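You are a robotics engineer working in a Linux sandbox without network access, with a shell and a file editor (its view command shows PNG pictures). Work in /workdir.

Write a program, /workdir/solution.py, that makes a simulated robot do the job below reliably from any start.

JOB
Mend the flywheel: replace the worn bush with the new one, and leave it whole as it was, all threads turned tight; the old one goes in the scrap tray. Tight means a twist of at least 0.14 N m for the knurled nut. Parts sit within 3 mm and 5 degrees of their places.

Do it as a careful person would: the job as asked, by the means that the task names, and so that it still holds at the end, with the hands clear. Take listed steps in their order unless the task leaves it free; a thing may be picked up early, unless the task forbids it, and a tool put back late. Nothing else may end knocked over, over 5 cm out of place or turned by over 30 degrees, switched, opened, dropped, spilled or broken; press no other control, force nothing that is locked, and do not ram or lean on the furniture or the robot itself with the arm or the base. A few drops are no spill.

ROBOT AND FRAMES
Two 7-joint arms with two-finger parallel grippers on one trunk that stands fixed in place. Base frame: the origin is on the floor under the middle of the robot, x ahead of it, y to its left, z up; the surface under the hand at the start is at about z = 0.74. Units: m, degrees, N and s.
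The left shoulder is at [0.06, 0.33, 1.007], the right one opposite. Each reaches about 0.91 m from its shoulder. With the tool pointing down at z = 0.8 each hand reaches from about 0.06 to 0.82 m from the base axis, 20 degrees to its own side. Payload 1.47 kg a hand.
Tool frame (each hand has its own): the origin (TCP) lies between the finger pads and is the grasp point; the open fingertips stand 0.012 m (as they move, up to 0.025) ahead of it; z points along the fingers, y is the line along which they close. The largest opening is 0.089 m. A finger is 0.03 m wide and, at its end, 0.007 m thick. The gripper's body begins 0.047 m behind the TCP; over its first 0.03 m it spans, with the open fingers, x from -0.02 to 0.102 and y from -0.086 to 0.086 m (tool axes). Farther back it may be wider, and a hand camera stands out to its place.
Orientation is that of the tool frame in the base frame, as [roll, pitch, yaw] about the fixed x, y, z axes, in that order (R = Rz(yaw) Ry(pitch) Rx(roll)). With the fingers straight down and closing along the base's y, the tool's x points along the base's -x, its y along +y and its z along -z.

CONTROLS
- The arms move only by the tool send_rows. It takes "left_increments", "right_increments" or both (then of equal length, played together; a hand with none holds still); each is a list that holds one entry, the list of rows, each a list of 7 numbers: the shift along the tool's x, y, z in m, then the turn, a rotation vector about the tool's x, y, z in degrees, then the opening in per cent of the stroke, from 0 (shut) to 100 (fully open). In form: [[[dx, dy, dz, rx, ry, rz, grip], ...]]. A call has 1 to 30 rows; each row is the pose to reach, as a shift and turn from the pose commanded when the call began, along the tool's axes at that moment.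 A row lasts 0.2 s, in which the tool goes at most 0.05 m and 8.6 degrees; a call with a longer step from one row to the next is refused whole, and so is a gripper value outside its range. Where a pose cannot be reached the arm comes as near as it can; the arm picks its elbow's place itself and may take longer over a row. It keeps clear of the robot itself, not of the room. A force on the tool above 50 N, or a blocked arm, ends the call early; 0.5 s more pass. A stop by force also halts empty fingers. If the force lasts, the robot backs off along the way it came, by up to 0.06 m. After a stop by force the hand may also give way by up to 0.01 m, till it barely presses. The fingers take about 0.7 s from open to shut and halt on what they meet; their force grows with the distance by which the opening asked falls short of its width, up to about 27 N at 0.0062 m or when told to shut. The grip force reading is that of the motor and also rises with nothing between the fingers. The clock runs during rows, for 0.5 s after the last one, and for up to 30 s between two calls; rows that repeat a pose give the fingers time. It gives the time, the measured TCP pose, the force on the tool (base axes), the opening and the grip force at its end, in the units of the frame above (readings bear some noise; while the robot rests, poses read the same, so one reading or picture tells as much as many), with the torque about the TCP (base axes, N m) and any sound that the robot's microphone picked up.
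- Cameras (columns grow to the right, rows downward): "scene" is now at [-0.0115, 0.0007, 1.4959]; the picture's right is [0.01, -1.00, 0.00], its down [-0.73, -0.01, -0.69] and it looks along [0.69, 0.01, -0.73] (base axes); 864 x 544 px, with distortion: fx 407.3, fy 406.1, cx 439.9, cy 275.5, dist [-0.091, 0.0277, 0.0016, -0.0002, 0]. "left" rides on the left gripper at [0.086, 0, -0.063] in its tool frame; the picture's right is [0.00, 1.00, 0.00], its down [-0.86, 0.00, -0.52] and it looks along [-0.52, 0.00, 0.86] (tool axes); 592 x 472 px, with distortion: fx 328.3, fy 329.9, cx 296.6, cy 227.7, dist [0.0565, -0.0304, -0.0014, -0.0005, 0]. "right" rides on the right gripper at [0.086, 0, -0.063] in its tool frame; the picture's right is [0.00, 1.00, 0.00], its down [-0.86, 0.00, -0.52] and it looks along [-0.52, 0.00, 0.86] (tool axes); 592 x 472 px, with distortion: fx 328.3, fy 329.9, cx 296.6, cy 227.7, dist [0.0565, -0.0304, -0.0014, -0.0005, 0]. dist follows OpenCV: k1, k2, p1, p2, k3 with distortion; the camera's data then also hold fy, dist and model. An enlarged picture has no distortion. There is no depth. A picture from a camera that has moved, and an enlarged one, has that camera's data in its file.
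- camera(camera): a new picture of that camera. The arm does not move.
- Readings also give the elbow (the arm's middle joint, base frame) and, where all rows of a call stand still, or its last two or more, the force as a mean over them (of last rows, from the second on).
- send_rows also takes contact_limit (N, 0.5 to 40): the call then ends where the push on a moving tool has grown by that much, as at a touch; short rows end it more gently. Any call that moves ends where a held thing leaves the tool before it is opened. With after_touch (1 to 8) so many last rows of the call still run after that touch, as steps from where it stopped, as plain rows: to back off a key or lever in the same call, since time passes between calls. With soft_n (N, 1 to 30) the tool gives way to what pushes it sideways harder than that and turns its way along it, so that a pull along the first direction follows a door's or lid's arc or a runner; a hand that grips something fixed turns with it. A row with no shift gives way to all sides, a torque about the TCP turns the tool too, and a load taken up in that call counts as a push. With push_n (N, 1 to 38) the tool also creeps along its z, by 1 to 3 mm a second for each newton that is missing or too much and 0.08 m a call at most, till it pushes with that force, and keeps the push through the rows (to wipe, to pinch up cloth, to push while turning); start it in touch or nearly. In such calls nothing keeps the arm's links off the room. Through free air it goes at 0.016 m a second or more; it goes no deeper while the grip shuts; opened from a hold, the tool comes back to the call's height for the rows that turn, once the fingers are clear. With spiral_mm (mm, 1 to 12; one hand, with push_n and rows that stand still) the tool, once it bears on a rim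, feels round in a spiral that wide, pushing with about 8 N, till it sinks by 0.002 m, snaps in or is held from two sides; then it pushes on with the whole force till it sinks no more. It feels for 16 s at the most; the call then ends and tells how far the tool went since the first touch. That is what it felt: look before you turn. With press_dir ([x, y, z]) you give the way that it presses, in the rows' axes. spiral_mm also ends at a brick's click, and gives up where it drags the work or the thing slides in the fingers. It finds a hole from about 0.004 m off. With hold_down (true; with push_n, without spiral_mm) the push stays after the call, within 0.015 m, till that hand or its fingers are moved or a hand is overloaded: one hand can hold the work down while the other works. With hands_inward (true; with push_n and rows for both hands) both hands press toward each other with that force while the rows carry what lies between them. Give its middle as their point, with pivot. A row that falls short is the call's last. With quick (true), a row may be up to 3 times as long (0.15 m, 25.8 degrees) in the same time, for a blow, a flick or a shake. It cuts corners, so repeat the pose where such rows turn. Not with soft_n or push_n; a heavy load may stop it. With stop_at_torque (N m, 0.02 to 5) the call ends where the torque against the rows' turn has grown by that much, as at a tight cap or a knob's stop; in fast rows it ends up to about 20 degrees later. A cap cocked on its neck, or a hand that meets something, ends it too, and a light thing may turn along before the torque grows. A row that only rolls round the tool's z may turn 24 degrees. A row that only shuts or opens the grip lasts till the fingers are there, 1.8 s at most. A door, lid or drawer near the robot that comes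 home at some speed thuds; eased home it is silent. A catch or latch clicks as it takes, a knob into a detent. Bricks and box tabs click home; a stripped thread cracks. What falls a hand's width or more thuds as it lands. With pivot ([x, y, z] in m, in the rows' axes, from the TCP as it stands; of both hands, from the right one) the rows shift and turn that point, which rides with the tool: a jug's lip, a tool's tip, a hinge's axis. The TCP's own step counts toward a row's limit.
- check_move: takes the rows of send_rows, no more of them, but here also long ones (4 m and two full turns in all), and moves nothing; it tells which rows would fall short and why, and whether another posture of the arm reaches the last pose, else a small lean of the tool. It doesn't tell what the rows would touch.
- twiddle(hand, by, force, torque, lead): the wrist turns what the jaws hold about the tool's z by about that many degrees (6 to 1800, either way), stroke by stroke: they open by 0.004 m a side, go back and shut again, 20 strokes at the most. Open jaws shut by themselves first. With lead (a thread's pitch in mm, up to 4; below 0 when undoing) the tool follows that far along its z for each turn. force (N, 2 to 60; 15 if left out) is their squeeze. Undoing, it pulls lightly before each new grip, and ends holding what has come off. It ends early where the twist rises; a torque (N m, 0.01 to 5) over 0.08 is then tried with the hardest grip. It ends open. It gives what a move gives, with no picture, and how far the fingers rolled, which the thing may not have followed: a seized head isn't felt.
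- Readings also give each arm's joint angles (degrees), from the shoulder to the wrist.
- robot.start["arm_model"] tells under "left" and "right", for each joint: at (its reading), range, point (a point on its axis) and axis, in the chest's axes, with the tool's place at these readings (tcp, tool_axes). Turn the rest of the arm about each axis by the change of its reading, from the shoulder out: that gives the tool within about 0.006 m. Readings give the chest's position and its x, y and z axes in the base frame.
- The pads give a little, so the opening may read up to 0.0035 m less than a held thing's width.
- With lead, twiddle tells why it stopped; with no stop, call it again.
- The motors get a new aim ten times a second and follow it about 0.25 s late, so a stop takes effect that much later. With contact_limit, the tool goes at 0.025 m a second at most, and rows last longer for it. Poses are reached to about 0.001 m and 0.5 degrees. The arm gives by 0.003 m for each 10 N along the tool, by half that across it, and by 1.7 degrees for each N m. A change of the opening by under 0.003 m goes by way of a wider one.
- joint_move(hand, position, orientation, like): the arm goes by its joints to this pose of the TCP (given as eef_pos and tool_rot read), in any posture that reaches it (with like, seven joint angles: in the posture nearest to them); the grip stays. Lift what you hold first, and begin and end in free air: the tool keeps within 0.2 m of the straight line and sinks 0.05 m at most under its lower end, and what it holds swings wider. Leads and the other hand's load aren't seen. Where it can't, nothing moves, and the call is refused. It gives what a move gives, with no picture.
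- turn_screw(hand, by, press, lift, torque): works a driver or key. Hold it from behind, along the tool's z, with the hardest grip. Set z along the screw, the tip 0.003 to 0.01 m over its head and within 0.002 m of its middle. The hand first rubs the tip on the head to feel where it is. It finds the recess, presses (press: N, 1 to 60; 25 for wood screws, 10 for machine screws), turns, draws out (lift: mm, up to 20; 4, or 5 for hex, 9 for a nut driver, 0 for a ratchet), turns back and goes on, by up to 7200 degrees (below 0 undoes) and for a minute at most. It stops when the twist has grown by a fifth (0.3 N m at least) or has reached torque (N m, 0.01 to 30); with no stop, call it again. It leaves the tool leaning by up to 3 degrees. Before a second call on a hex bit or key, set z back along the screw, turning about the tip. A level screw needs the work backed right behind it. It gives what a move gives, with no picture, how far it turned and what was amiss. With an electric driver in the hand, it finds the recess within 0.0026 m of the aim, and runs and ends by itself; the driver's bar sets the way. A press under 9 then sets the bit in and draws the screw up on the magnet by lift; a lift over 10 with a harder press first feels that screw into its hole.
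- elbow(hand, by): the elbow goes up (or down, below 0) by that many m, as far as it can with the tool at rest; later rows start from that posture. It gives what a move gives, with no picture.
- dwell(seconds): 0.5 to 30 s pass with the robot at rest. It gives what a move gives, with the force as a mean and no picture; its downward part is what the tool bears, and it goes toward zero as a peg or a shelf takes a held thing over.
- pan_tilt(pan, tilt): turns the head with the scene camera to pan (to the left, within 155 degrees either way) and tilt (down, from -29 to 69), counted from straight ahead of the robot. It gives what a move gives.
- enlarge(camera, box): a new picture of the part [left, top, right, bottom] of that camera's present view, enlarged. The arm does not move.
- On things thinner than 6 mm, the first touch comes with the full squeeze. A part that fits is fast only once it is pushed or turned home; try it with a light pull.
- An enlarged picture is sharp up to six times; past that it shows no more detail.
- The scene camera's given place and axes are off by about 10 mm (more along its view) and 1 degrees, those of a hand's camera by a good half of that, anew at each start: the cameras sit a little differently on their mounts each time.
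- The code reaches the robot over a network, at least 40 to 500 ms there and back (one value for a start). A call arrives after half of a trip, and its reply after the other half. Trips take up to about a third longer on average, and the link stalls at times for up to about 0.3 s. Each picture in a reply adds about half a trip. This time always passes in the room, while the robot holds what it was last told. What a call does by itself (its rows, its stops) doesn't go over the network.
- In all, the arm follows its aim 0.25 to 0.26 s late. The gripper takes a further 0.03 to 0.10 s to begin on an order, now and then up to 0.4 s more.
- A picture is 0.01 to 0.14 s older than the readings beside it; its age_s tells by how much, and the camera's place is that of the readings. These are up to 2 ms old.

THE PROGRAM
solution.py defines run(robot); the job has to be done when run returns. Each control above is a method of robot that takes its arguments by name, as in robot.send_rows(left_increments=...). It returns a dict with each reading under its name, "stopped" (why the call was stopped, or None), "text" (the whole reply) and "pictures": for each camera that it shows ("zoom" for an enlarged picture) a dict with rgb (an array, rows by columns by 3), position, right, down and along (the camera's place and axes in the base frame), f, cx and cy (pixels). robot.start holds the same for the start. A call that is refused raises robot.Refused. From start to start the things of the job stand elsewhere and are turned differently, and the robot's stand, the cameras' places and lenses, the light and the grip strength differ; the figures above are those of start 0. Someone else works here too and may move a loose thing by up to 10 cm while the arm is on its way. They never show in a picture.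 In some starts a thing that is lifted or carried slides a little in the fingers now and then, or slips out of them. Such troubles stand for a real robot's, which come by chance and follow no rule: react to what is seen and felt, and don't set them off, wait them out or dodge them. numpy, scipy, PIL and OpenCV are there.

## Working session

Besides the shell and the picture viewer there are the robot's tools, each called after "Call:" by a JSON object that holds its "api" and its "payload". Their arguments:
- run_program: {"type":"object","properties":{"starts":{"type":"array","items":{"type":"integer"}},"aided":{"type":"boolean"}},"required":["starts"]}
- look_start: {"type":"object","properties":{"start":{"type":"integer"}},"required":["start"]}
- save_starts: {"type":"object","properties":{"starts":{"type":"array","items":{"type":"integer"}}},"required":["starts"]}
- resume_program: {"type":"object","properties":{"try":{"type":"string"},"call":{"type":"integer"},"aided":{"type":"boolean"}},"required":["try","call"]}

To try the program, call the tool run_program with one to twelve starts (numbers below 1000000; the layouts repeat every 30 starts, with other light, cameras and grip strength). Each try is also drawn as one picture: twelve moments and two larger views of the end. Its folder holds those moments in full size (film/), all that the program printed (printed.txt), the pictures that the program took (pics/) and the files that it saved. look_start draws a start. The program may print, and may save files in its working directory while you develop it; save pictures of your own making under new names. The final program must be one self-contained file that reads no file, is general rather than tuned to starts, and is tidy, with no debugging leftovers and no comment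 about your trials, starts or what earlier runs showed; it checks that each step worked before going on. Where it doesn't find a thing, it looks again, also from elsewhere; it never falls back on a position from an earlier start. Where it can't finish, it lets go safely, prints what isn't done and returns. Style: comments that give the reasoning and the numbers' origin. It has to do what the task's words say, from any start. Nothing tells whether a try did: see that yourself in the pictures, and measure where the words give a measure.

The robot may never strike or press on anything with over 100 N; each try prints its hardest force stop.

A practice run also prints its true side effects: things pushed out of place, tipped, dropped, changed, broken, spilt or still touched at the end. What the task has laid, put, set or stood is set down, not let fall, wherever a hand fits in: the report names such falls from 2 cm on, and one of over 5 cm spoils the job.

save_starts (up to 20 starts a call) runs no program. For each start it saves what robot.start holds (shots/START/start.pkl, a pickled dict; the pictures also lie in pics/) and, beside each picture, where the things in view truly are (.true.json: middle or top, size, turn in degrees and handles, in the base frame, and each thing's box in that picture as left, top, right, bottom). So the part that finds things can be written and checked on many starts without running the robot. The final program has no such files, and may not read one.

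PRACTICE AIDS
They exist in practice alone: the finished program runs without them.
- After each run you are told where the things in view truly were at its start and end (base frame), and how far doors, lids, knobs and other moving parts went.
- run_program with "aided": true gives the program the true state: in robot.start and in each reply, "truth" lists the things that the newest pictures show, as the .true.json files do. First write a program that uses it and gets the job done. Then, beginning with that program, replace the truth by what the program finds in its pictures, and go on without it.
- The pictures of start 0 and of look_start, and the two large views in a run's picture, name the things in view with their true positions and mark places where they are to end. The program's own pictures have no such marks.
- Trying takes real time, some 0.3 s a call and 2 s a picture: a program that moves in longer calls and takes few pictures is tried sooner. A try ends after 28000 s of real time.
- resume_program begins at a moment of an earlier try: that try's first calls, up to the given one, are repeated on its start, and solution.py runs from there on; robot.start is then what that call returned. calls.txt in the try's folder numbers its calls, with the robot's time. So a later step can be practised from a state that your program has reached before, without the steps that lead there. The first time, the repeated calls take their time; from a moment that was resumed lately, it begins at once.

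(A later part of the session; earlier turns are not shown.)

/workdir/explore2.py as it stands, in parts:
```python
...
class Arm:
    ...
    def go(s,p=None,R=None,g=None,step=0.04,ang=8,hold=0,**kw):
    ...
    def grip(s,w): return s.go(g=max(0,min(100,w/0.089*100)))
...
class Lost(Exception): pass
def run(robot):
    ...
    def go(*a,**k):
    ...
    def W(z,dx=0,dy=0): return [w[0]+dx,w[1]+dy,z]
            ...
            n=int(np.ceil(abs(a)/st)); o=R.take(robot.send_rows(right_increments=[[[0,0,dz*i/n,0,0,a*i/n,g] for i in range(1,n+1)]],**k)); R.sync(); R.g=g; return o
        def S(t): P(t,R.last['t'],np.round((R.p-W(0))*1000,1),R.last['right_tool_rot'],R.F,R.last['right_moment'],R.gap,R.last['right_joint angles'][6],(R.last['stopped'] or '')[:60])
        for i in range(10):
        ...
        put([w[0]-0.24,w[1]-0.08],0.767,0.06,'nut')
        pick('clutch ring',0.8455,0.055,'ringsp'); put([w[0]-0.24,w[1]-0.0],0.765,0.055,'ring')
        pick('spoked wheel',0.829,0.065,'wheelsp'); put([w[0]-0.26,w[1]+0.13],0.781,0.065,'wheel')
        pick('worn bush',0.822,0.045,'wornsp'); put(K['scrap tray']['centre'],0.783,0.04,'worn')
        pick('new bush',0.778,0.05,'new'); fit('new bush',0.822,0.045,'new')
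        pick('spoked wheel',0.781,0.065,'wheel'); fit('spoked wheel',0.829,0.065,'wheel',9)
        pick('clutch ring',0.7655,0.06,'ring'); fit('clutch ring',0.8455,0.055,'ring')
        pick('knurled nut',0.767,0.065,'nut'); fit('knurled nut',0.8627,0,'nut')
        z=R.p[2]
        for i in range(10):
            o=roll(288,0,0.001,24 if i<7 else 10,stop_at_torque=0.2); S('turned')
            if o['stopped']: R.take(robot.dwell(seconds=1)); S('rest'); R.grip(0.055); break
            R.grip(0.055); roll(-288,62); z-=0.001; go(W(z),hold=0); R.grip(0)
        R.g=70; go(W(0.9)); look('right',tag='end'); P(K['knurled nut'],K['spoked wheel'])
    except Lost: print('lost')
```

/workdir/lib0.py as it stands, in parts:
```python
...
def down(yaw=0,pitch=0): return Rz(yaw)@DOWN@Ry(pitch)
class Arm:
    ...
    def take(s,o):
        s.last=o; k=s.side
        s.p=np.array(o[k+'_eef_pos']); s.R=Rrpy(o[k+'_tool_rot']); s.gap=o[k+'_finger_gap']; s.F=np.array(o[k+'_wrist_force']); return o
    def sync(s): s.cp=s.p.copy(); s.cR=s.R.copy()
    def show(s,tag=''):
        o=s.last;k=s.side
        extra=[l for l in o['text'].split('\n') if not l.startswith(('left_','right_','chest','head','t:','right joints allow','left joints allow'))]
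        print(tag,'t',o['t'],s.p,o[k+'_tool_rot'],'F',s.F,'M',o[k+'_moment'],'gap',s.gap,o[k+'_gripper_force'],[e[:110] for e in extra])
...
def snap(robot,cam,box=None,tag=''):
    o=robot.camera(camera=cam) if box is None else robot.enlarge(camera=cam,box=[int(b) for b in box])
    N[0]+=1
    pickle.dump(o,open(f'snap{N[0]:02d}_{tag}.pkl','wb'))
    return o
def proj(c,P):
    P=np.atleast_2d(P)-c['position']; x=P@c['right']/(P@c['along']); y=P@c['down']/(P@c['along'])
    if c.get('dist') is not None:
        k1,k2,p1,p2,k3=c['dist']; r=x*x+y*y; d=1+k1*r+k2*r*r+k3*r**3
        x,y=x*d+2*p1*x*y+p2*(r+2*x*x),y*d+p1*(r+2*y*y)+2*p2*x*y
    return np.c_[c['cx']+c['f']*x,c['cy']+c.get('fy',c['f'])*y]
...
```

```bash
cd /workdir; cat runs/015_start5/log.txt | cut -c1-110 | grep '^   ' | tail -n +7 | grep -v 'put \|on '; sed -i 's/np.round((R.p-W(0))\*1000,1),R.last/np.round((R.p-W(0))*1000,1).tolist(),R.last/' explore2.py; python3 - <<'E'
s=open('/workdir/explore2.py').read()
a=s.index("        z=R.p[2]\n"); b=s.index("        R.g=70; go(W(0.9))")
s=s[:a]+"        R.grip(0.06)\n"+s[b:]
open('/workdir/solution.py','w').write(s)
E
```

```text
   nutheldz 155.6 knurled nut [0.716, -0.154, 0.87] -28.0 0 rel [-0.0003 -0.0004 -0.019 ] 
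   nutheld 159.7 knurled nut [0.478, -0.234, 0.872] -28.0 0 rel [ 0.      0.0004 -0.0189] 
   ringspheldz 181.4 clutch ring [0.714, -0.152, 0.87] -90.0 0 rel [-0.0013  0.0004 -0.0203] 
   ringspheldz 181.4 worn bush [0.717, -0.153, 0.802] -90.0 0 rel [ 0.0017 -0.0006 -0.0883] [0.035, 0.035, 0.0
   ringheld 185.3 clutch ring [0.476, -0.154, 0.867] -90.0 0 rel [-0.0009  0.0001 -0.0203] 
   wheelspheldz 208.6 spoked wheel [0.714, -0.154, 0.866] -90.0 3 rel [-0.0017 -0.0006 -0.024 ] 
   wheelheld 212.8 spoked wheel [0.455, -0.024, 0.865] -90.0 3 rel [-0.0009 -0.0003 -0.0241] 
   wornspheldz 235.2 worn bush [0.719, -0.154, 0.867] -88.0 0 rel [ 0.0005 -0.0005 -0.0227] 
   wornheld 238.4 worn bush [0.64, -0.002, 0.866] -88.0 0 rel [ 0.0008 -0.0005 -0.0225] 
   newheldz 261.7 new bush [0.561, -0.164, 0.867] 122.0 0 rel [-0.002   0.0003 -0.0217] 
   newheldz 265.0 new bush [0.714, -0.152, 0.865] 122.0 0 rel [-0.0014  0.0001 -0.022 ] 
   wheelheldz 287.6 spoked wheel [0.462, -0.022, 0.864] -90.0 0 rel [ 0.0026 -0.0002 -0.0266] 
   wheelheldz 292.5 spoked wheel [0.72, -0.152, 0.863] -90.0 0 rel [ 0.0022 -0.0004 -0.0266] 
   ringheldz 318.0 clutch ring [0.474, -0.152, 0.869] -90.0 0 rel [-0.0022  0.0002 -0.0211] 
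   ringheldz 321.9 clutch ring [0.717, -0.153, 0.87] -90.0 0 rel [-0.0018  0.     -0.0207] 
   nutheldz 346.5 knurled nut [0.474, -0.233, 0.872] -27.0 1 rel [-0.0017  0.0005 -0.019 ] 
   nutheldz 350.6 knurled nut [0.715, -0.153, 0.87] -27.0 1 rel [-0.0021  0.0002 -0.0184] 
   end 441.6 knurled nut [0.717, -0.153, 0.836] -21.0 0 rel [-0.0004  0.0014 -0.0628] 
```

Call:
{"api": "run_program", "payload": {"starts": [4,12,15,19,23,26], "aided": true}}

```text
start 4: the program ran to its end; ended at 304 s after 200 calls; force stops 0; side effects: none; picture: runs/016_start4/film.png
truly, at the start (base frame, m): new bush middle [0.547, -0.236, 0.757], turned -179.0 degrees; spoked wheel middle [0.667, -0.203, 0.804], turned -90.0 degrees; clutch ring middle [0.667, -0.203, 0.824], turned -90.0 degrees; knurled nut middle [0.667, -0.203, 0.836], turned -90.0 degrees; scrap top [0.614, -0.016, 0.744], turned -159.0 degrees; scrap tray middle [0.614, -0.016, 0.751], turned -159.0 degrees; form slice middle [0.569, 0.177, 0.75], turned -94.0 degrees; finial middle [0.677, 0.092, 0.751], turned -90.0 degrees; form slice middle [0.674, 0.177, 0.75], turned -87.0 degrees
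truly, at the end (base frame, m): new bush middle [0.667, -0.203, 0.802], turned -173.0 degrees; spoked wheel middle [0.667, -0.204, 0.804], turned -90.0 degrees; clutch ring middle [0.667, -0.203, 0.824], turned -90.0 degrees; knurled nut middle [0.667, -0.203, 0.844], turned -27.0 degrees; worn bush middle [0.614, -0.016, 0.761], turned -89.0 degrees; scrap top [0.614, -0.016, 0.744], turned -159.0 degrees; flywheel leaflet middle [0.893, -0.132, 0.873], turned -87.0 degrees; scrap tray middle [0.614, -0.016, 0.751], turned -159.0 degrees; finial middle [0.677, 0.092, 0.751], turned -90.0 degrees; form slice middle [0.674, 0.177, 0.75], turned -87.0 degrees; form slice middle [0.569, 0.177, 0.75], turned -94.0 degrees; form slice middle [0.786, 0.177, 0.75], turned -95.0 degrees

start 12: the program ran to its end; ended at 325 s after 188 calls; force stops 0; side effects: none; picture: runs/016_start12/film.png
truly, at the start (base frame, m): new bush middle [0.556, 0.104, 0.757], turned 178.0 degrees; spoked wheel middle [0.667, -0.053, 0.804], turned -90.0 degrees; clutch ring middle [0.667, -0.053, 0.824], turned -90.0 degrees; knurled nut middle [0.667, -0.053, 0.836], turned -90.0 degrees; scrap top [0.535, -0.025, 0.744], turned -44.0 degrees; form slice middle [0.569, 0.327, 0.75], turned -94.0 degrees; scrap tray middle [0.535, -0.025, 0.751], turned -44.0 degrees; finial middle [0.677, 0.242, 0.751], turned -90.0 degrees; form slice middle [0.674, 0.327, 0.75], turned -87.0 degrees; form slice middle [0.564, 0.447, 0.75], turned -85.0 degrees
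truly, at the end (base frame, m): new bush middle [0.667, -0.053, 0.802], turned 176.0 degrees; spoked wheel middle [0.667, -0.054, 0.804], turned -90.0 degrees; clutch ring middle [0.667, -0.053, 0.824], turned -90.0 degrees; knurled nut middle [0.667, -0.053, 0.844], turned 46.0 degrees; worn bush middle [0.535, -0.024, 0.761], turned -89.0 degrees; scrap top [0.535, -0.025, 0.744], turned -44.0 degrees; scrap tray middle [0.535, -0.025, 0.751], turned -44.0 degrees; flywheel leaflet middle [0.882, -0.093, 0.873], turned -89.0 degrees; finial middle [0.677, 0.242, 0.751], turned -90.0 degrees; form slice middle [0.674, 0.327, 0.75], turned -87.0 degrees; form slice middle [0.569, 0.327, 0.75], turned -94.0 degrees; form slice middle [0.786, 0.327, 0.75], turned -95.0 degrees

start 15: the program ran to its end; ended at 334 s after 188 calls; force stops 0; side effects: none; picture: runs/016_start15/film.png
truly, at the start (base frame, m): new bush middle [0.524, 0.038, 0.757], turned 100.0 degrees; spoked wheel middle [0.667, -0.103, 0.804], turned -90.0 degrees; clutch ring middle [0.667, -0.103, 0.824], turned -90.0 degrees; knurled nut middle [0.667, -0.103, 0.836], turned -90.0 degrees; scrap top [0.667, 0.061, 0.744], turned -118.0 degrees; form slice middle [0.569, 0.277, 0.75], turned -94.0 degrees; finial middle [0.677, 0.192, 0.751], turned -90.0 degrees; scrap tray middle [0.667, 0.061, 0.751], turned -118.0 degrees; form slice middle [0.674, 0.277, 0.75], turned -87.0 degrees; form slice middle [0.564, 0.397, 0.75], turned -85.0 degrees
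truly, at the end (base frame, m): new bush middle [0.667, -0.103, 0.802], turned 105.0 degrees; spoked wheel middle [0.667, -0.103, 0.804], turned -90.0 degrees; clutch ring middle [0.667, -0.103, 0.824], turned -90.0 degrees; knurled nut middle [0.667, -0.103, 0.844], turned 51.0 degrees; worn bush middle [0.667, 0.061, 0.761], turned -90.0 degrees; scrap top [0.667, 0.061, 0.744], turned -118.0 degrees; scrap tray middle [0.667, 0.061, 0.751], turned -118.0 degrees; flywheel leaflet middle [0.902, -0.123, 0.873], turned -103.0 degrees; finial middle [0.677, 0.192, 0.751], turned -90.0 degrees; form slice middle [0.674, 0.277, 0.75], turned -87.0 degrees; form slice middle [0.569, 0.277, 0.75], turned -94.0 degrees; form slice middle [0.786, 0.277, 0.75], turned -95.0 degrees

start 19: the program ran to its end; ended at 286 s after 188 calls; force stops 0; side effects: none; picture: runs/016_start19/film.png
truly, at the start (base frame, m): new bush middle [0.524, -0.048, 0.757], turned -143.0 degrees; spoked wheel middle [0.617, -0.153, 0.804], turned -90.0 degrees; clutch ring middle [0.617, -0.153, 0.824], turned -90.0 degrees; knurled nut middle [0.617, -0.153, 0.836], turned -90.0 degrees; scrap top [0.64, 0.06, 0.744], turned -95.0 degrees; form slice middle [0.519, 0.227, 0.75], turned -94.0 degrees; finial middle [0.627, 0.142, 0.751], turned -90.0 degrees; form slice middle [0.514, 0.347, 0.75], turned -85.0 degrees; form slice middle [0.624, 0.227, 0.75], turned -87.0 degrees; scrap tray middle [0.64, 0.06, 0.751], turned -95.0 degrees; form slice middle [0.627, 0.347, 0.75], turned -93.0 degrees; form slice middle [0.736, 0.227, 0.75], turned -95.0 degrees; form slice middle [0.738, 0.347, 0.751], turned -86.0 degrees
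truly, at the end (base frame, m): new bush middle [0.617, -0.153, 0.802], turned -143.0 degrees; spoked wheel middle [0.618, -0.153, 0.804], turned -90.0 degrees; clutch ring middle [0.617, -0.153, 0.824], turned -90.0 degrees; knurled nut middle [0.617, -0.153, 0.844], turned 52.0 degrees; worn bush middle [0.64, 0.06, 0.761], turned -90.0 degrees; scrap top [0.64, 0.06, 0.744], turned -95.0 degrees; flywheel leaflet middle [0.852, -0.107, 0.873], turned -85.0 degrees; scrap tray middle [0.64, 0.06, 0.751], turned -95.0 degrees; finial middle [0.627, 0.142, 0.751], turned -90.0 degrees; form slice middle [0.624, 0.227, 0.75], turned -87.0 degrees; form slice middle [0.519, 0.227, 0.75], turned -94.0 degrees; form slice middle [0.736, 0.227, 0.75], turned -95.0 degrees

start 23: the program ran to its end; ended at 307 s after 188 calls; force stops 0; side effects: none; picture: runs/016_start23/film.png
truly, at the start (base frame, m): new bush middle [0.692, -0.065, 0.757], turned -39.0 degrees; spoked wheel middle [0.717, -0.153, 0.804], turned -90.0 degrees; clutch ring middle [0.717, -0.153, 0.824], turned -90.0 degrees; knurled nut middle [0.717, -0.153, 0.836], turned -90.0 degrees; scrap top [0.582, -0.129, 0.744], turned -105.0 degrees; form slice middle [0.619, 0.227, 0.75], turned -94.0 degrees; scrap tray middle [0.582, -0.129, 0.751], turned -105.0 degrees
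truly, at the end (base frame, m): new bush middle [0.717, -0.153, 0.802], turned -43.0 degrees; spoked wheel middle [0.717, -0.153, 0.804], turned -90.0 degrees; clutch ring middle [0.717, -0.153, 0.824], turned -89.0 degrees; knurled nut middle [0.717, -0.153, 0.844], turned 45.0 degrees; worn bush middle [0.583, -0.129, 0.761], turned -91.0 degrees; scrap top [0.582, -0.129, 0.744], turned -105.0 degrees; scrap tray middle [0.582, -0.129, 0.751], turned -105.0 degrees; flywheel leaflet middle [0.936, -0.17, 0.873], turned -84.0 degrees; finial middle [0.727, 0.142, 0.751], turned -90.0 degrees; form slice middle [0.724, 0.227, 0.75], turned -87.0 degrees; form slice middle [0.619, 0.227, 0.75], turned -94.0 degrees; form slice middle [0.836, 0.227, 0.75], turned -95.0 degrees

start 26: the program ran to its end; ended at 293 s after 188 calls; force stops 0; side effects: none; picture: runs/016_start26/film.png
truly, at the start (base frame, m): new bush middle [0.685, 0.008, 0.757], turned 67.0 degrees; spoked wheel middle [0.667, -0.103, 0.804], turned -90.0 degrees; clutch ring middle [0.667, -0.103, 0.824], turned -90.0 degrees; knurled nut middle [0.667, -0.103, 0.836], turned -90.0 degrees; scrap top [0.539, -0.034, 0.744], turned -64.0 degrees; scrap tray middle [0.539, -0.034, 0.751], turned -64.0 degrees; form slice middle [0.569, 0.277, 0.75], turned -94.0 degrees; finial middle [0.677, 0.192, 0.751], turned -90.0 degrees; form slice middle [0.674, 0.277, 0.75], turned -87.0 degrees; form slice middle [0.564, 0.397, 0.75], turned -85.0 degrees
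truly, at the end (base frame, m): new bush middle [0.667, -0.103, 0.802], turned 63.0 degrees; spoked wheel middle [0.666, -0.103, 0.804], turned -90.0 degrees; clutch ring middle [0.667, -0.102, 0.824], turned -90.0 degrees; knurled nut middle [0.667, -0.103, 0.844], turned 47.0 degrees; worn bush middle [0.54, -0.035, 0.761], turned -90.0 degrees; scrap top [0.539, -0.034, 0.744], turned -64.0 degrees; scrap tray middle [0.539, -0.034, 0.751], turned -64.0 degrees; flywheel leaflet middle [0.888, -0.088, 0.873], turned -90.0 degrees; finial middle [0.677, 0.192, 0.751], turned -90.0 degrees; form slice middle [0.674, 0.277, 0.75], turned -87.0 degrees; form slice middle [0.569, 0.277, 0.75], turned -94.0 degrees; form slice middle [0.786, 0.277, 0.75], turned -95.0 degrees
```

```bash
cd /workdir; for d in runs/016*; do echo == $d; grep '!!\|lost\|hover\|miss' $d/log.txt | cut -c1-230; grep held $d/log.txt | python3 -c "
import sys,re
for l in sys.stdin:
    m=re.match(r'\s*(\w+) ([\d.]+) (\w+ \w+) \[.*\] \S+ (\d+) rel \[(.*?)\]',l)
    if m:
        r=[float(x) for x in m[5].split()]
        if abs(r[2])<0.06 and (int(m[4])>1 or abs(r[0])>0.0025): print('   ',m[1],m[2],m[3],m[4],r)
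"; done
```

```text
== runs/016_start12
== runs/016_start15
!! 218.1 [0.6658 0.046  0.891 ] 0.022 None ['right hand out of reach, approached as far as the arm can: row 7 (row 7: the arm is stretched; short by 0.015 m and 0.0 degrees)']
!! 227.2 [0.6658 0.06   0.8292] 0.0403 None ['right hand out of reach, approached as far as the arm can: row 2 (row 2: the arm is stretched; short by 0.024 m and 0.0 degrees)']
== runs/016_start19
== runs/016_start23
== runs/016_start26
    ringheldz 258.9 clutch ring 0 [0.0032, 0.0002, -0.0211]
    ringheldz 262.1 clutch ring 0 [0.0029, 0.0001, -0.0205]
== runs/016_start4
   newhover 212.9 new bush [0.55, -0.165, 0.757] -174.0 0 rel [ 0.0032  0.0723 -0.0746] 
   newhover 215.8 new bush [0.55, -0.159, 0.757] -174.0 0 rel [-0.0011  0.0063 -0.0767] 
    nutheldz 294.7 knurled nut 2 [0.0015, -0.0008, -0.019]
```

Call:
{"api": "run_program", "payload": {"starts": [3,8,16,22,25,27,31,34,48,59,43,32], "aided": true}}

```text
start 3: the program ran to its end; ended at 290 s after 188 calls; force stops 0; side effects: none; picture: runs/017_start3/film.png
truly, at the start (base frame, m): new bush middle [0.526, -0.098, 0.757], turned -146.0 degrees; spoked wheel middle [0.617, -0.103, 0.804], turned -90.0 degrees; clutch ring middle [0.617, -0.103, 0.824], turned -90.0 degrees; knurled nut middle [0.617, -0.103, 0.836], turned -90.0 degrees; scrap top [0.502, 0.094, 0.744], turned -155.0 degrees; scrap tray middle [0.502, 0.094, 0.751], turned -155.0 degrees; form slice middle [0.519, 0.277, 0.75], turned -94.0 degrees
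truly, at the end (base frame, m): new bush middle [0.617, -0.103, 0.802], turned -148.0 degrees; spoked wheel middle [0.617, -0.104, 0.804], turned -90.0 degrees; clutch ring middle [0.617, -0.103, 0.824], turned -90.0 degrees; knurled nut middle [0.617, -0.103, 0.844], turned 47.0 degrees; worn bush middle [0.504, 0.094, 0.761], turned -95.0 degrees; scrap top [0.502, 0.094, 0.744], turned -155.0 degrees; scrap tray middle [0.502, 0.094, 0.751], turned -155.0 degrees; flywheel leaflet middle [0.88, 0.003, 0.873], turned -89.0 degrees; finial middle [0.627, 0.192, 0.751], turned -90.0 degrees; form slice middle [0.624, 0.277, 0.75], turned -87.0 degrees; form slice middle [0.519, 0.277, 0.75], turned -94.0 degrees; form slice middle [0.736, 0.277, 0.75], turned -95.0 degrees; form slice middle [0.514, 0.397, 0.75], turned -85.0 degrees

start 8: the program ran to its end; ended at 152 s after 83 calls; force stops 0; side effects: none; picture: runs/017_start8/film.png
truly, at the start (base frame, m): new bush middle [0.506, -0.18, 0.757], turned 37.0 degrees; spoked wheel middle [0.617, -0.103, 0.804], turned -90.0 degrees; clutch ring middle [0.617, -0.103, 0.824], turned -90.0 degrees; knurled nut middle [0.617, -0.103, 0.836], turned -90.0 degrees; scrap top [0.584, 0.082, 0.744], turned 4.0 degrees; form slice middle [0.519, 0.277, 0.75], turned -94.0 degrees; scrap tray middle [0.584, 0.082, 0.751], turned 4.0 degrees
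truly, at the end (base frame, m): new bush middle [0.506, -0.18, 0.757], turned 37.0 degrees; spoked wheel middle [0.617, -0.103, 0.804], turned -90.0 degrees; clutch ring middle [0.617, -0.103, 0.824], turned -90.0 degrees; knurled nut middle [0.402, -0.208, 0.748], turned 29.0 degrees; scrap top [0.584, 0.082, 0.744], turned 4.0 degrees; scrap tray middle [0.584, 0.082, 0.751], turned 4.0 degrees; form slice middle [0.514, 0.397, 0.75], turned -85.0 degrees
lost

start 16: the program ran to its end; ended at 307 s after 188 calls; force stops 0; side effects: none; picture: runs/017_start16/film.png
truly, at the start (base frame, m): new bush middle [0.47, -0.216, 0.757], turned 134.0 degrees; spoked wheel middle [0.617, -0.203, 0.804], turned -90.0 degrees; clutch ring middle [0.617, -0.203, 0.824], turned -90.0 degrees; knurled nut middle [0.617, -0.203, 0.836], turned -90.0 degrees; scrap top [0.579, -0.076, 0.744], turned -76.0 degrees; form slice middle [0.519, 0.177, 0.75], turned -94.0 degrees; finial middle [0.627, 0.092, 0.751], turned -90.0 degrees; scrap tray middle [0.579, -0.076, 0.751], turned -76.0 degrees
truly, at the end (base frame, m): new bush middle [0.617, -0.203, 0.802], turned 134.0 degrees; spoked wheel middle [0.617, -0.203, 0.804], turned -90.0 degrees; clutch ring middle [0.617, -0.203, 0.824], turned -90.0 degrees; knurled nut middle [0.617, -0.203, 0.844], turned 52.0 degrees; worn bush middle [0.581, -0.075, 0.761], turned -89.0 degrees; scrap top [0.579, -0.076, 0.744], turned -76.0 degrees; scrap tray middle [0.579, -0.076, 0.751], turned -76.0 degrees; flywheel leaflet middle [0.845, -0.207, 0.873], turned -79.0 degrees; finial middle [0.627, 0.092, 0.751], turned -90.0 degrees; form slice middle [0.624, 0.177, 0.75], turned -87.0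 degrees; form slice middle [0.519, 0.177, 0.75], turned -94.0 degrees; form slice middle [0.736, 0.177, 0.75], turned -95.0 degrees

start 22: the program ran to its end; ended at 298 s after 188 calls; force stops 0; side effects: none; picture: runs/017_start22/film.png
truly, at the start (base frame, m): new bush middle [0.529, -0.143, 0.757], turned 84.0 degrees; spoked wheel middle [0.617, -0.153, 0.804], turned -90.0 degrees; clutch ring middle [0.617, -0.153, 0.824], turned -90.0 degrees; knurled nut middle [0.617, -0.153, 0.836], turned -90.0 degrees; scrap top [0.572, 0.012, 0.744], turned -81.0 degrees; scrap tray middle [0.572, 0.012, 0.751], turned -81.0 degrees; form slice middle [0.519, 0.227, 0.75], turned -94.0 degrees; finial middle [0.627, 0.142, 0.751], turned -90.0 degrees; form slice middle [0.624, 0.227, 0.75], turned -87.0 degrees
truly, at the end (base frame, m): new bush middle [0.617, -0.153, 0.802], turned 86.0 degrees; spoked wheel middle [0.616, -0.153, 0.804], turned -90.0 degrees; clutch ring middle [0.617, -0.153, 0.824], turned -90.0 degrees; knurled nut middle [0.617, -0.153, 0.844], turned 51.0 degrees; worn bush middle [0.572, 0.013, 0.761], turned -84.0 degrees; scrap top [0.572, 0.012, 0.744], turned -81.0 degrees; scrap tray middle [0.572, 0.012, 0.751], turned -81.0 degrees; flywheel leaflet middle [0.869, -0.115, 0.873], turned -91.0 degrees; finial middle [0.627, 0.142, 0.751], turned -90.0 degrees; form slice middle [0.624, 0.227, 0.75], turned -87.0 degrees; form slice middle [0.519, 0.227, 0.75], turned -94.0 degrees; form slice middle [0.736, 0.227, 0.75], turned -95.0 degrees

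start 25: the program ran to its end; ended at 350 s after 188 calls; force stops 0; side effects: none; picture: runs/017_start25/film.png
truly, at the start (base frame, m): new bush middle [0.642, -0.094, 0.757], turned -112.0 degrees; spoked wheel middle [0.617, -0.203, 0.804], turned -90.0 degrees; clutch ring middle [0.617, -0.203, 0.824], turned -90.0 degrees; knurled nut middle [0.617, -0.203, 0.836], turned -90.0 degrees; scrap top [0.5, 0.051, 0.744], turned 107.0 degrees; scrap tray middle [0.5, 0.051, 0.751], turned 107.0 degrees; form slice middle [0.519, 0.177, 0.75], turned -94.0 degrees; finial middle [0.627, 0.092, 0.751], turned -90.0 degrees; form slice middle [0.624, 0.177, 0.75], turned -87.0 degrees; form slice middle [0.514, 0.297, 0.75], turned -85.0 degrees
truly, at the end (base frame, m): new bush middle [0.617, -0.203, 0.802], turned -118.0 degrees; spoked wheel middle [0.617, -0.201, 0.82], turned -88.0 degrees; clutch ring middle [0.618, -0.202, 0.84], turned -86.0 degrees; knurled nut middle [0.617, -0.201, 0.853], turned 49.0 degrees; worn bush middle [0.504, 0.05, 0.761], turned -90.0 degrees; scrap top [0.5, 0.051, 0.744], turned 107.0 degrees; flywheel leaflet middle [0.859, -0.155, 0.873], turned -80.0 degrees; scrap tray middle [0.5, 0.051, 0.751], turned 107.0 degrees; finial middle [0.627, 0.092, 0.751], turned -90.0 degrees; form slice middle [0.624, 0.177, 0.75], turned -87.0 degrees; form slice middle [0.519, 0.177, 0.75], turned -94.0 degrees; form slice middle [0.736, 0.177, 0.75], turned -95.0 degrees

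start 27: the program ran to its end; ended at 167 s after 109 calls; force stops 0; side effects: none; picture: runs/017_start27/film.png
truly, at the start (base frame, m): new bush middle [0.655, -0.047, 0.757], turned -78.0 degrees; spoked wheel middle [0.667, -0.153, 0.804], turned -90.0 degrees; clutch ring middle [0.667, -0.153, 0.824], turned -90.0 degrees; knurled nut middle [0.667, -0.153, 0.836], turned -90.0 degrees; scrap top [0.488, -0.051, 0.744], turned 174.0 degrees; scrap tray middle [0.488, -0.051, 0.751], turned 174.0 degrees; form slice middle [0.569, 0.227, 0.75], turned -94.0 degrees
truly, at the end (base frame, m): new bush middle [0.655, -0.047, 0.757], turned -78.0 degrees; spoked wheel middle [0.668, -0.152, 0.82], turned -89.0 degrees; clutch ring middle [0.427, -0.153, 0.744], turned -90.0 degrees; knurled nut middle [0.428, -0.233, 0.748], turned 50.0 degrees; worn bush middle [0.667, -0.153, 0.802], turned -89.0 degrees; scrap top [0.488, -0.051, 0.744], turned 174.0 degrees; flywheel leaflet middle [0.873, -0.195, 0.873], turned -94.0 degrees; scrap tray middle [0.488, -0.051, 0.751], turned 174.0 degrees; finial middle [0.677, 0.142, 0.751], turned -90.0 degrees; form slice middle [0.674, 0.227, 0.75], turned -87.0 degrees; form slice middle [0.569, 0.227, 0.75], turned -94.0 degrees; form slice middle [0.786, 0.227, 0.75], turned -95.0 degrees
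lost

start 31: the program ran to its end; ended at 304 s after 188 calls; force stops 0; side effects: none; picture: runs/017_start31/film.png
truly, at the start (base frame, m): new bush middle [0.673, 0.011, 0.757], turned 110.0 degrees; spoked wheel middle [0.617, -0.103, 0.804], turned -90.0 degrees; clutch ring middle [0.617, -0.103, 0.824], turned -90.0 degrees; knurled nut middle [0.617, -0.103, 0.836], turned -90.0 degrees; scrap top [0.518, -0.009, 0.744], turned 71.0 degrees; form slice middle [0.519, 0.277, 0.75], turned -94.0 degrees; scrap tray middle [0.518, -0.009, 0.751], turned 71.0 degrees; finial middle [0.627, 0.192, 0.751], turned -90.0 degrees; form slice middle [0.625, 0.277, 0.75], turned -87.0 degrees; form slice middle [0.514, 0.397, 0.75], turned -85.0 degrees; form slice middle [0.627, 0.397, 0.75], turned -93.0 degrees
truly, at the end (base frame, m): new bush middle [0.617, -0.103, 0.802], turned 107.0 degrees; spoked wheel middle [0.616, -0.103, 0.804], turned -90.0 degrees; clutch ring middle [0.617, -0.103, 0.824], turned -90.0 degrees; knurled nut middle [0.617, -0.103, 0.844], turned 45.0 degrees; worn bush middle [0.518, -0.01, 0.761], turned -90.0 degrees; scrap top [0.518, -0.009, 0.744], turned 71.0 degrees; scrap tray middle [0.518, -0.009, 0.751], turned 71.0 degrees; flywheel leaflet middle [0.862, 0.003, 0.873], turned -98.0 degrees; finial middle [0.627, 0.192, 0.751], turned -90.0 degrees; form slice middle [0.625, 0.277, 0.75], turned -87.0 degrees; form slice middle [0.519, 0.277, 0.75], turned -94.0 degrees; form slice middle [0.736, 0.277, 0.75], turned -95.0 degrees; form slice middle [0.514, 0.397, 0.75], turned -85.0 degrees

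start 34: the program ran to its end; ended at 313 s after 188 calls; force stops 0; side effects: none; picture: runs/017_start34/film.png
truly, at the start (base frame, m): new bush middle [0.547, -0.236, 0.757], turned -179.0 degrees; spoked wheel middle [0.667, -0.203, 0.804], turned -90.0 degrees; clutch ring middle [0.667, -0.203, 0.824], turned -90.0 degrees; knurled nut middle [0.667, -0.203, 0.836], turned -90.0 degrees; scrap top [0.614, -0.016, 0.744], turned -159.0 degrees; form slice middle [0.569, 0.177, 0.75], turned -94.0 degrees; scrap tray middle [0.614, -0.016, 0.751], turned -159.0 degrees; finial middle [0.677, 0.092, 0.751], turned -90.0 degrees; form slice middle [0.674, 0.177, 0.75], turned -87.0 degrees; form slice middle [0.564, 0.297, 0.75], turned -85.0 degrees; form slice middle [0.677, 0.297, 0.75], turned -93.0 degrees; form slice middle [0.786, 0.177, 0.75], turned -95.0 degrees
truly, at the end (base frame, m): new bush middle [0.667, -0.203, 0.802], turned -180.0 degrees; spoked wheel middle [0.666, -0.203, 0.804], turned -90.0 degrees; clutch ring middle [0.667, -0.203, 0.824], turned -90.0 degrees; knurled nut middle [0.667, -0.203, 0.844], turned 46.0 degrees; worn bush middle [0.614, -0.017, 0.761], turned -87.0 degrees; scrap top [0.614, -0.016, 0.744], turned -159.0 degrees; flywheel leaflet middle [0.893, -0.132, 0.873], turned -87.0 degrees; scrap tray middle [0.614, -0.016, 0.751], turned -159.0 degrees; finial middle [0.677, 0.092, 0.751], turned -90.0 degrees; form slice middle [0.674, 0.177, 0.75], turned -87.0 degrees; form slice middle [0.569, 0.177, 0.75], turned -94.0 degrees; form slice middle [0.786, 0.177, 0.75], turned -95.0 degrees

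start 48: the program ran to its end; ended at 279 s after 188 calls; force stops 0; side effects: none; picture: runs/017_start48/film.png
truly, at the start (base frame, m): new bush middle [0.458, 0.079, 0.757], turned -122.0 degrees; spoked wheel middle [0.617, -0.053, 0.804], turned -90.0 degrees; clutch ring middle [0.617, -0.053, 0.824], turned -90.0 degrees; knurled nut middle [0.617, -0.053, 0.836], turned -90.0 degrees; scrap top [0.607, 0.094, 0.744], turned 64.0 degrees; form slice middle [0.519, 0.327, 0.75], turned -94.0 degrees; finial middle [0.627, 0.242, 0.751], turned -90.0 degrees; scrap tray middle [0.607, 0.094, 0.751], turned 64.0 degrees; form slice middle [0.624, 0.327, 0.75], turned -87.0 degrees; form slice middle [0.514, 0.447, 0.75], turned -85.0 degrees; form slice middle [0.627, 0.447, 0.75], turned -93.0 degrees; form slice middle [0.736, 0.327, 0.75], turned -95.0 degrees
truly, at the end (base frame, m): new bush middle [0.617, -0.053, 0.802], turned -121.0 degrees; spoked wheel middle [0.618, -0.053, 0.804], turned -90.0 degrees; clutch ring middle [0.617, -0.053, 0.824], turned -90.0 degrees; knurled nut middle [0.617, -0.053, 0.844], turned 49.0 degrees; worn bush middle [0.607, 0.095, 0.761], turned -90.0 degrees; scrap top [0.607, 0.094, 0.744], turned 64.0 degrees; scrap tray middle [0.607, 0.094, 0.751], turned 64.0 degrees; flywheel leaflet middle [0.843, 0.031, 0.873], turned -101.0 degrees; finial middle [0.627, 0.242, 0.751], turned -90.0 degrees; form slice middle [0.624, 0.327, 0.75], turned -87.0 degrees; form slice middle [0.519, 0.327, 0.75], turned -94.0 degrees; form slice middle [0.736, 0.327, 0.75], turned -95.0 degrees; form slice middle [0.514, 0.447, 0.75], turned -85.0 degrees

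start 59: the program ran to its end; ended at 226 s after 154 calls; force stops 0; side effects: none; picture: runs/017_start59/film.png
truly, at the start (base frame, m): new bush middle [0.582, 0.03, 0.757], turned 121.0 degrees; spoked wheel middle [0.717, -0.103, 0.804], turned -90.0 degrees; clutch ring middle [0.717, -0.103, 0.824], turned -90.0 degrees; knurled nut middle [0.717, -0.103, 0.836], turned -90.0 degrees; scrap top [0.591, -0.11, 0.744], turned 54.0 degrees; scrap tray middle [0.591, -0.11, 0.751], turned 54.0 degrees; form slice middle [0.619, 0.277, 0.75], turned -94.0 degrees; finial middle [0.727, 0.192, 0.751], turned -90.0 degrees; form slice middle [0.724, 0.277, 0.75], turned -87.0 degrees
truly, at the end (base frame, m): new bush middle [0.717, -0.103, 0.802], turned 114.0 degrees; spoked wheel middle [0.453, 0.026, 0.756], turned -90.0 degrees; clutch ring middle [0.48, -0.103, 0.744], turned -98.0 degrees; knurled nut middle [0.478, -0.184, 0.748], turned 51.0 degrees; worn bush middle [0.588, -0.109, 0.761], turned -89.0 degrees; scrap top [0.591, -0.11, 0.744], turned 54.0 degrees; scrap tray middle [0.591, -0.11, 0.751], turned 54.0 degrees; form slice middle [0.619, 0.277, 0.75], turned -94.0 degrees; finial middle [0.727, 0.192, 0.751], turned -90.0 degrees; form slice middle [0.724, 0.277, 0.75], turned -87.0 degrees; form slice middle [0.614, 0.397, 0.75], turned -85.0 degrees
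lost

start 43: the program ran to its end; ended at 352 s after 188 calls; force stops 0; side effects: none; picture: runs/017_start43/film.png
truly, at the start (base frame, m): new bush middle [0.727, -0.095, 0.757], turned 18.0 degrees; spoked wheel middle [0.667, -0.153, 0.804], turned -90.0 degrees; clutch ring middle [0.667, -0.153, 0.824], turned -90.0 degrees; knurled nut middle [0.667, -0.153, 0.836], turned -90.0 degrees; scrap top [0.649, 0.032, 0.744], turned 154.0 degrees; form slice middle [0.569, 0.227, 0.75], turned -94.0 degrees; scrap tray middle [0.649, 0.032, 0.751], turned 154.0 degrees; finial middle [0.677, 0.142, 0.751], turned -90.0 degrees; form slice middle [0.564, 0.347, 0.75], turned -85.0 degrees; form slice middle [0.674, 0.227, 0.75], turned -87.0 degrees; form slice middle [0.677, 0.347, 0.75], turned -93.0 degrees
truly, at the end (base frame, m): new bush middle [0.667, -0.153, 0.802], turned 15.0 degrees; spoked wheel middle [0.667, -0.153, 0.804], turned -90.0 degrees; clutch ring middle [0.667, -0.153, 0.824], turned -89.0 degrees; knurled nut middle [0.667, -0.153, 0.844], turned 51.0 degrees; worn bush middle [0.649, 0.033, 0.761], turned -90.0 degrees; scrap top [0.649, 0.032, 0.744], turned 154.0 degrees; scrap tray middle [0.649, 0.032, 0.751], turned 154.0 degrees; flywheel leaflet middle [0.914, -0.191, 0.873], turned -94.0 degrees; finial middle [0.677, 0.142, 0.751], turned -90.0 degrees; form slice middle [0.674, 0.227, 0.75], turned -87.0 degrees; form slice middle [0.569, 0.227, 0.75], turned -94.0 degrees; form slice middle [0.786, 0.227, 0.75], turned -95.0 degrees

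start 32: the program ran to its end; ended at 178 s after 96 calls; force stops 0; side effects: none; picture: runs/017_start32/film.png
truly, at the start (base frame, m): new bush middle [0.484, -0.061, 0.757], turned -157.0 degrees; spoked wheel middle [0.617, -0.053, 0.804], turned -90.0 degrees; clutch ring middle [0.617, -0.053, 0.824], turned -90.0 degrees; knurled nut middle [0.617, -0.053, 0.836], turned -90.0 degrees; scrap top [0.55, 0.126, 0.744], turned 102.0 degrees; scrap tray middle [0.55, 0.126, 0.751], turned 102.0 degrees; form slice middle [0.519, 0.327, 0.75], turned -94.0 degrees; finial middle [0.627, 0.242, 0.751], turned -90.0 degrees; form slice middle [0.624, 0.327, 0.75], turned -87.0 degrees; form slice middle [0.514, 0.447, 0.75], turned -85.0 degrees
truly, at the end (base frame, m): new bush middle [0.484, -0.061, 0.757], turned -157.0 degrees; spoked wheel middle [0.617, -0.053, 0.804], turned -90.0 degrees; clutch ring middle [0.433, -0.052, 0.744], turned -94.0 degrees; knurled nut middle [0.379, -0.132, 0.748], turned 45.0 degrees; worn bush middle [0.617, -0.053, 0.802], turned -90.0 degrees; scrap top [0.55, 0.126, 0.744], turned 102.0 degrees; scrap tray middle [0.55, 0.126, 0.751], turned 102.0 degrees; finial middle [0.627, 0.242, 0.751], turned -90.0 degrees; form slice middle [0.519, 0.327, 0.75], turned -94.0 degrees; form slice middle [0.514, 0.447, 0.75], turned -85.0 degrees
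lost
```

```bash
cd /workdir; cat > slips.sh <<'E'
for d in "$@"; do echo == $d; grep '!!\|lost\|hover\|miss' $d/log.txt | grep -v stretched| cut -c1-250; grep held $d/log.txt | python3 -c "
import sys,re
for l in sys.stdin:
    m=re.match(r'\s*(\w+) ([\d.]+) (\w+ \w+) \[.*\] \S+ (\d+) rel \[(.*?)\]',l)
    if m:
        r=[float(x) for x in m[5].split()]
        if abs(r[2])<0.06 and (int(m[4])>1 or abs(r[0])>0.0025): print('   ',m[1],m[2],m[3],m[4],r)
"; done
E
bash slips.sh runs/017*
```

```text
== runs/017_start16
    nutheldz 295.8 knurled nut 0 [0.0031, 0.0005, -0.0195]
== runs/017_start22
    wornspheldz 191.9 worn bush 2 [-0.0015, 0.0, -0.0202]
    wornheld 194.7 worn bush 2 [-0.0021, -0.0002, -0.0208]
== runs/017_start25
    ringspheldz 173.2 clutch ring 1 [-0.0039, -0.0002, -0.0209]
    ringheld 177.2 clutch ring 0 [-0.0037, 0.0004, -0.0206]
== runs/017_start27
!! 164.4 [ 0.6663 -0.154   0.8908] 0.0001 stopped in row 10 (right hand): the held thing left the tool; the commanded pose is now the measured one ['stopped in row 10 (right hand): the held thing left the tool; the commanded pose is now the measured 
   lost 164.4 spoked wheel [0.668, -0.152, 0.82] -89.0 9 rel [ 0.0017  0.002  -0.0708] 
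== runs/017_start3
== runs/017_start31
== runs/017_start32
!! 173.0 [ 0.3764 -0.0527  0.8887] 0.0 stopped in row 12 (right hand): the held thing left the tool; the commanded pose is now the measured one ['heard: thud', 'stopped in row 12 (right hand): the held thing left the tool; the commanded pose is now t
   lost 173.0 clutch ring [0.433, -0.052, 0.744] -94.0 0 rel [ 0.0566  0.0007 -0.1447] 
== runs/017_start34
== runs/017_start43
== runs/017_start48
    wheelspheldz 159.1 spoked wheel 3 [-0.0007, 0.0003, -0.025]
    wheelheld 162.5 spoked wheel 4 [-0.0004, 0.0005, -0.0249]
== runs/017_start59
!! 223.5 [0.457  0.0276 0.8276] 0.0 stopped in row 8 (right hand): the held thing left the tool; the commanded pose is now the measured one ['stopped in row 8 (right hand): the held thing left the tool; the commanded pose is now the measured one']
   lost 223.5 spoked wheel [0.453, 0.026, 0.756] -90.0 0 rel [-0.004  -0.0016 -0.0716] 
== runs/017_start8
!! 146.3 [ 0.3785 -0.1838  0.8907] 0.0002 None ['heard: thud']
!! 147.8 [ 0.3784 -0.1837  0.8907] 0.0002 stopped in row 1 (right hand): the held thing left the tool; the commanded pose is now the measured one ['stopped in row 1 (right hand): the held thing left the tool; the commanded pose is now the measured on
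```

```bash
cd /workdir; grep 'lost' runs/017_start8/log.txt | cut -c1-120; grep 'fit\|wheelheldz\|wheelon' runs/017_start25/log.txt | cut -c1-120; grep -h '^fit' runs/01[67]*/log.txt | python3 -c "
import sys,re,collections
D=collections.defaultdict(list)
for l in sys.stdin:
    m=re.match(r'fit (\w+) \S+ \[(.*)\] (\S+)',l); D[m[1]].append(round((float(m[2].split()[2])-float(m[3]))*1000))
print(dict(D))"; cat > ds.py <<'E'
import pickle,glob,numpy as np,cv2
def load(run,tag):
    return [pickle.load(open(f,'rb')) for f in sorted(glob.glob(f'/workdir/runs/{run}/snap*_{tag}.pkl'))]
def pic(o): return list(o['pictures'].values())[0]
def truth(o,n):
    for t in o.get('truth',[]):
        if t['name']==n: return t
RUNS=[d.split('/')[-1] for d in sorted(glob.glob('/workdir/runs/01[4-7]_*'))]
def grid(I,cols,size=None,out='/workdir/pics/a.png',labels=None):
    if size: I=[cv2.resize(i,size,interpolation=cv2.INTER_AREA) for i in I]
    I=[np.ascontiguousarray(i) for i in I]
    if labels:
        for i,l in zip(I,labels): cv2.putText(i,str(l),(3,12),0,0.42,(255,255,0),1)
    while len(I)%cols: I.append(I[0]*0)
    cv2.imwrite(out,np.vstack([np.hstack(I[i:i+cols]) for i in range(0,len(I),cols)])[...,::-1])
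E
python3 - <<'E'
from ds import *
I=[pic(load('017_start27','lost')[1])['rgb'],pic(load('017_start25','wheelon')[0])['rgb'],pic(load('017_start8','lost')[1])['rgb'],pic(load('017_start8','surveyz')[0])['rgb'][:,90:772],pic(load('016_start4','surveyz')[0])['rgb'][:,90:772]]
for r in ['016_start4','016_start12','017_start43']:
    I+=[pic(load(r,t)[-1])['rgb'] for t in ['nutheldz','ringheldz','newheldz','wheelheld','ringhoverz']]
grid(I,5,(370,295))
E
```

```text
fit new 265.8 [ 0.6176 -0.2029  0.8269] 0.822
   wheelheldz 283.7 spoked wheel [0.36, -0.074, 0.863] -89.0 0 rel [-0.0004  0.     -0.0274] 
   wheelheldz 288.1 spoked wheel [0.616, -0.206, 0.862] -89.0 0 rel [-0.0006  0.0002 -0.0268] 
fit wheel 293.5 [ 0.6172 -0.2008  0.8604] 0.829
   wheelon 296.4 spoked wheel [0.617, -0.201, 0.82] -88.0 8 rel [-0.0004  0.0028 -0.071 ] 
fit ring 320.0 [ 0.6181 -0.2017  0.867 ] 0.8455
fit nut 346.3 [ 0.6161 -0.2021  0.8713] 0.8627
{'new': [23, 6, 0, 1, 44, 9, 30, -2, 5, 0, 11, 0, 14, 6, 38], 'wheel': [-1, -1, 1, -1, -2, 2, 2, -2, 31, 1, -1, 0, 0, 0], 'ring': [1, 1, -1, -1, -1, -1, 1, 2, 21, -1, 2, 1, 2, -1], 'nut': [-1, -2, 0, 0, 0, 0, 3, 0, 9, -1, 3, -2, 0, 1]}
```

View /workdir/pics/a.png

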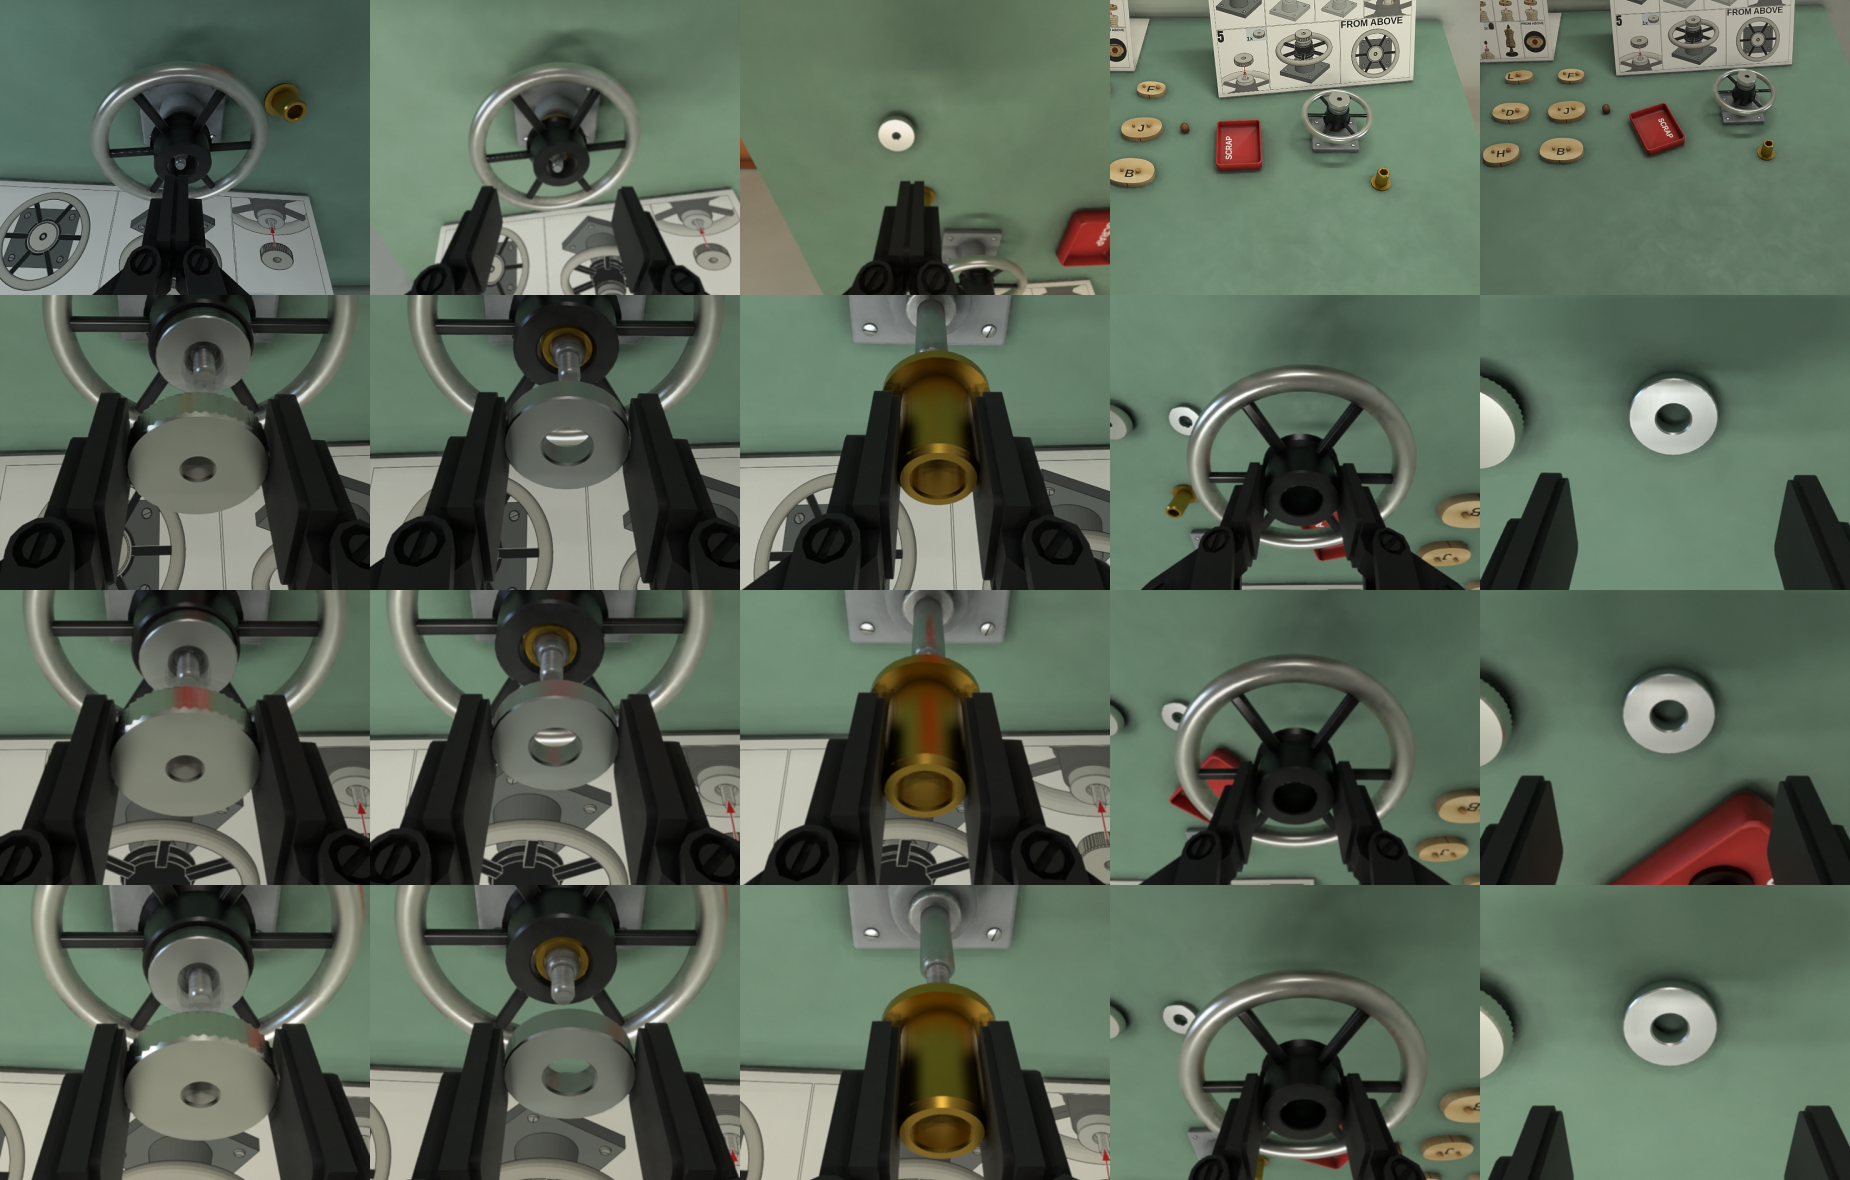

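```bash
cd /workdir; cat lib0.py > solution.py; cat >> solution.py <<'E'
def run(robot):
    R=Arm(robot,'right'); L=Arm(robot,'left')
    w=np.array([0.667,-0.203,0.80])
    L.go([0.25,0.45,1.1])
    R.take(robot.joint_move(hand='right',position=[0.5,-0.2,1.05],orientation=[180,0,180],like=[20,0,0,90,0,90,-160])); R.sync()
    R.go([0.55,-0.30,0.95],down(10,-50)); R.show(); R.sync()
    R.go([0.55,-0.30,0.86],down(10,-55),hold=2); R.show()
    c=snap(robot,'right',tag='side')['pictures']['right']; u,v=proj(c,w)[0]
    snap(robot,'right',[u-130,v-104,u+130,v+104],'sidez'); u,v=proj(c,w+[0,0,0.015])[0]; snap(robot,'right',[u-70,v-56,u+70,v+56],'sidez')
E
```

```text
(no output)
```

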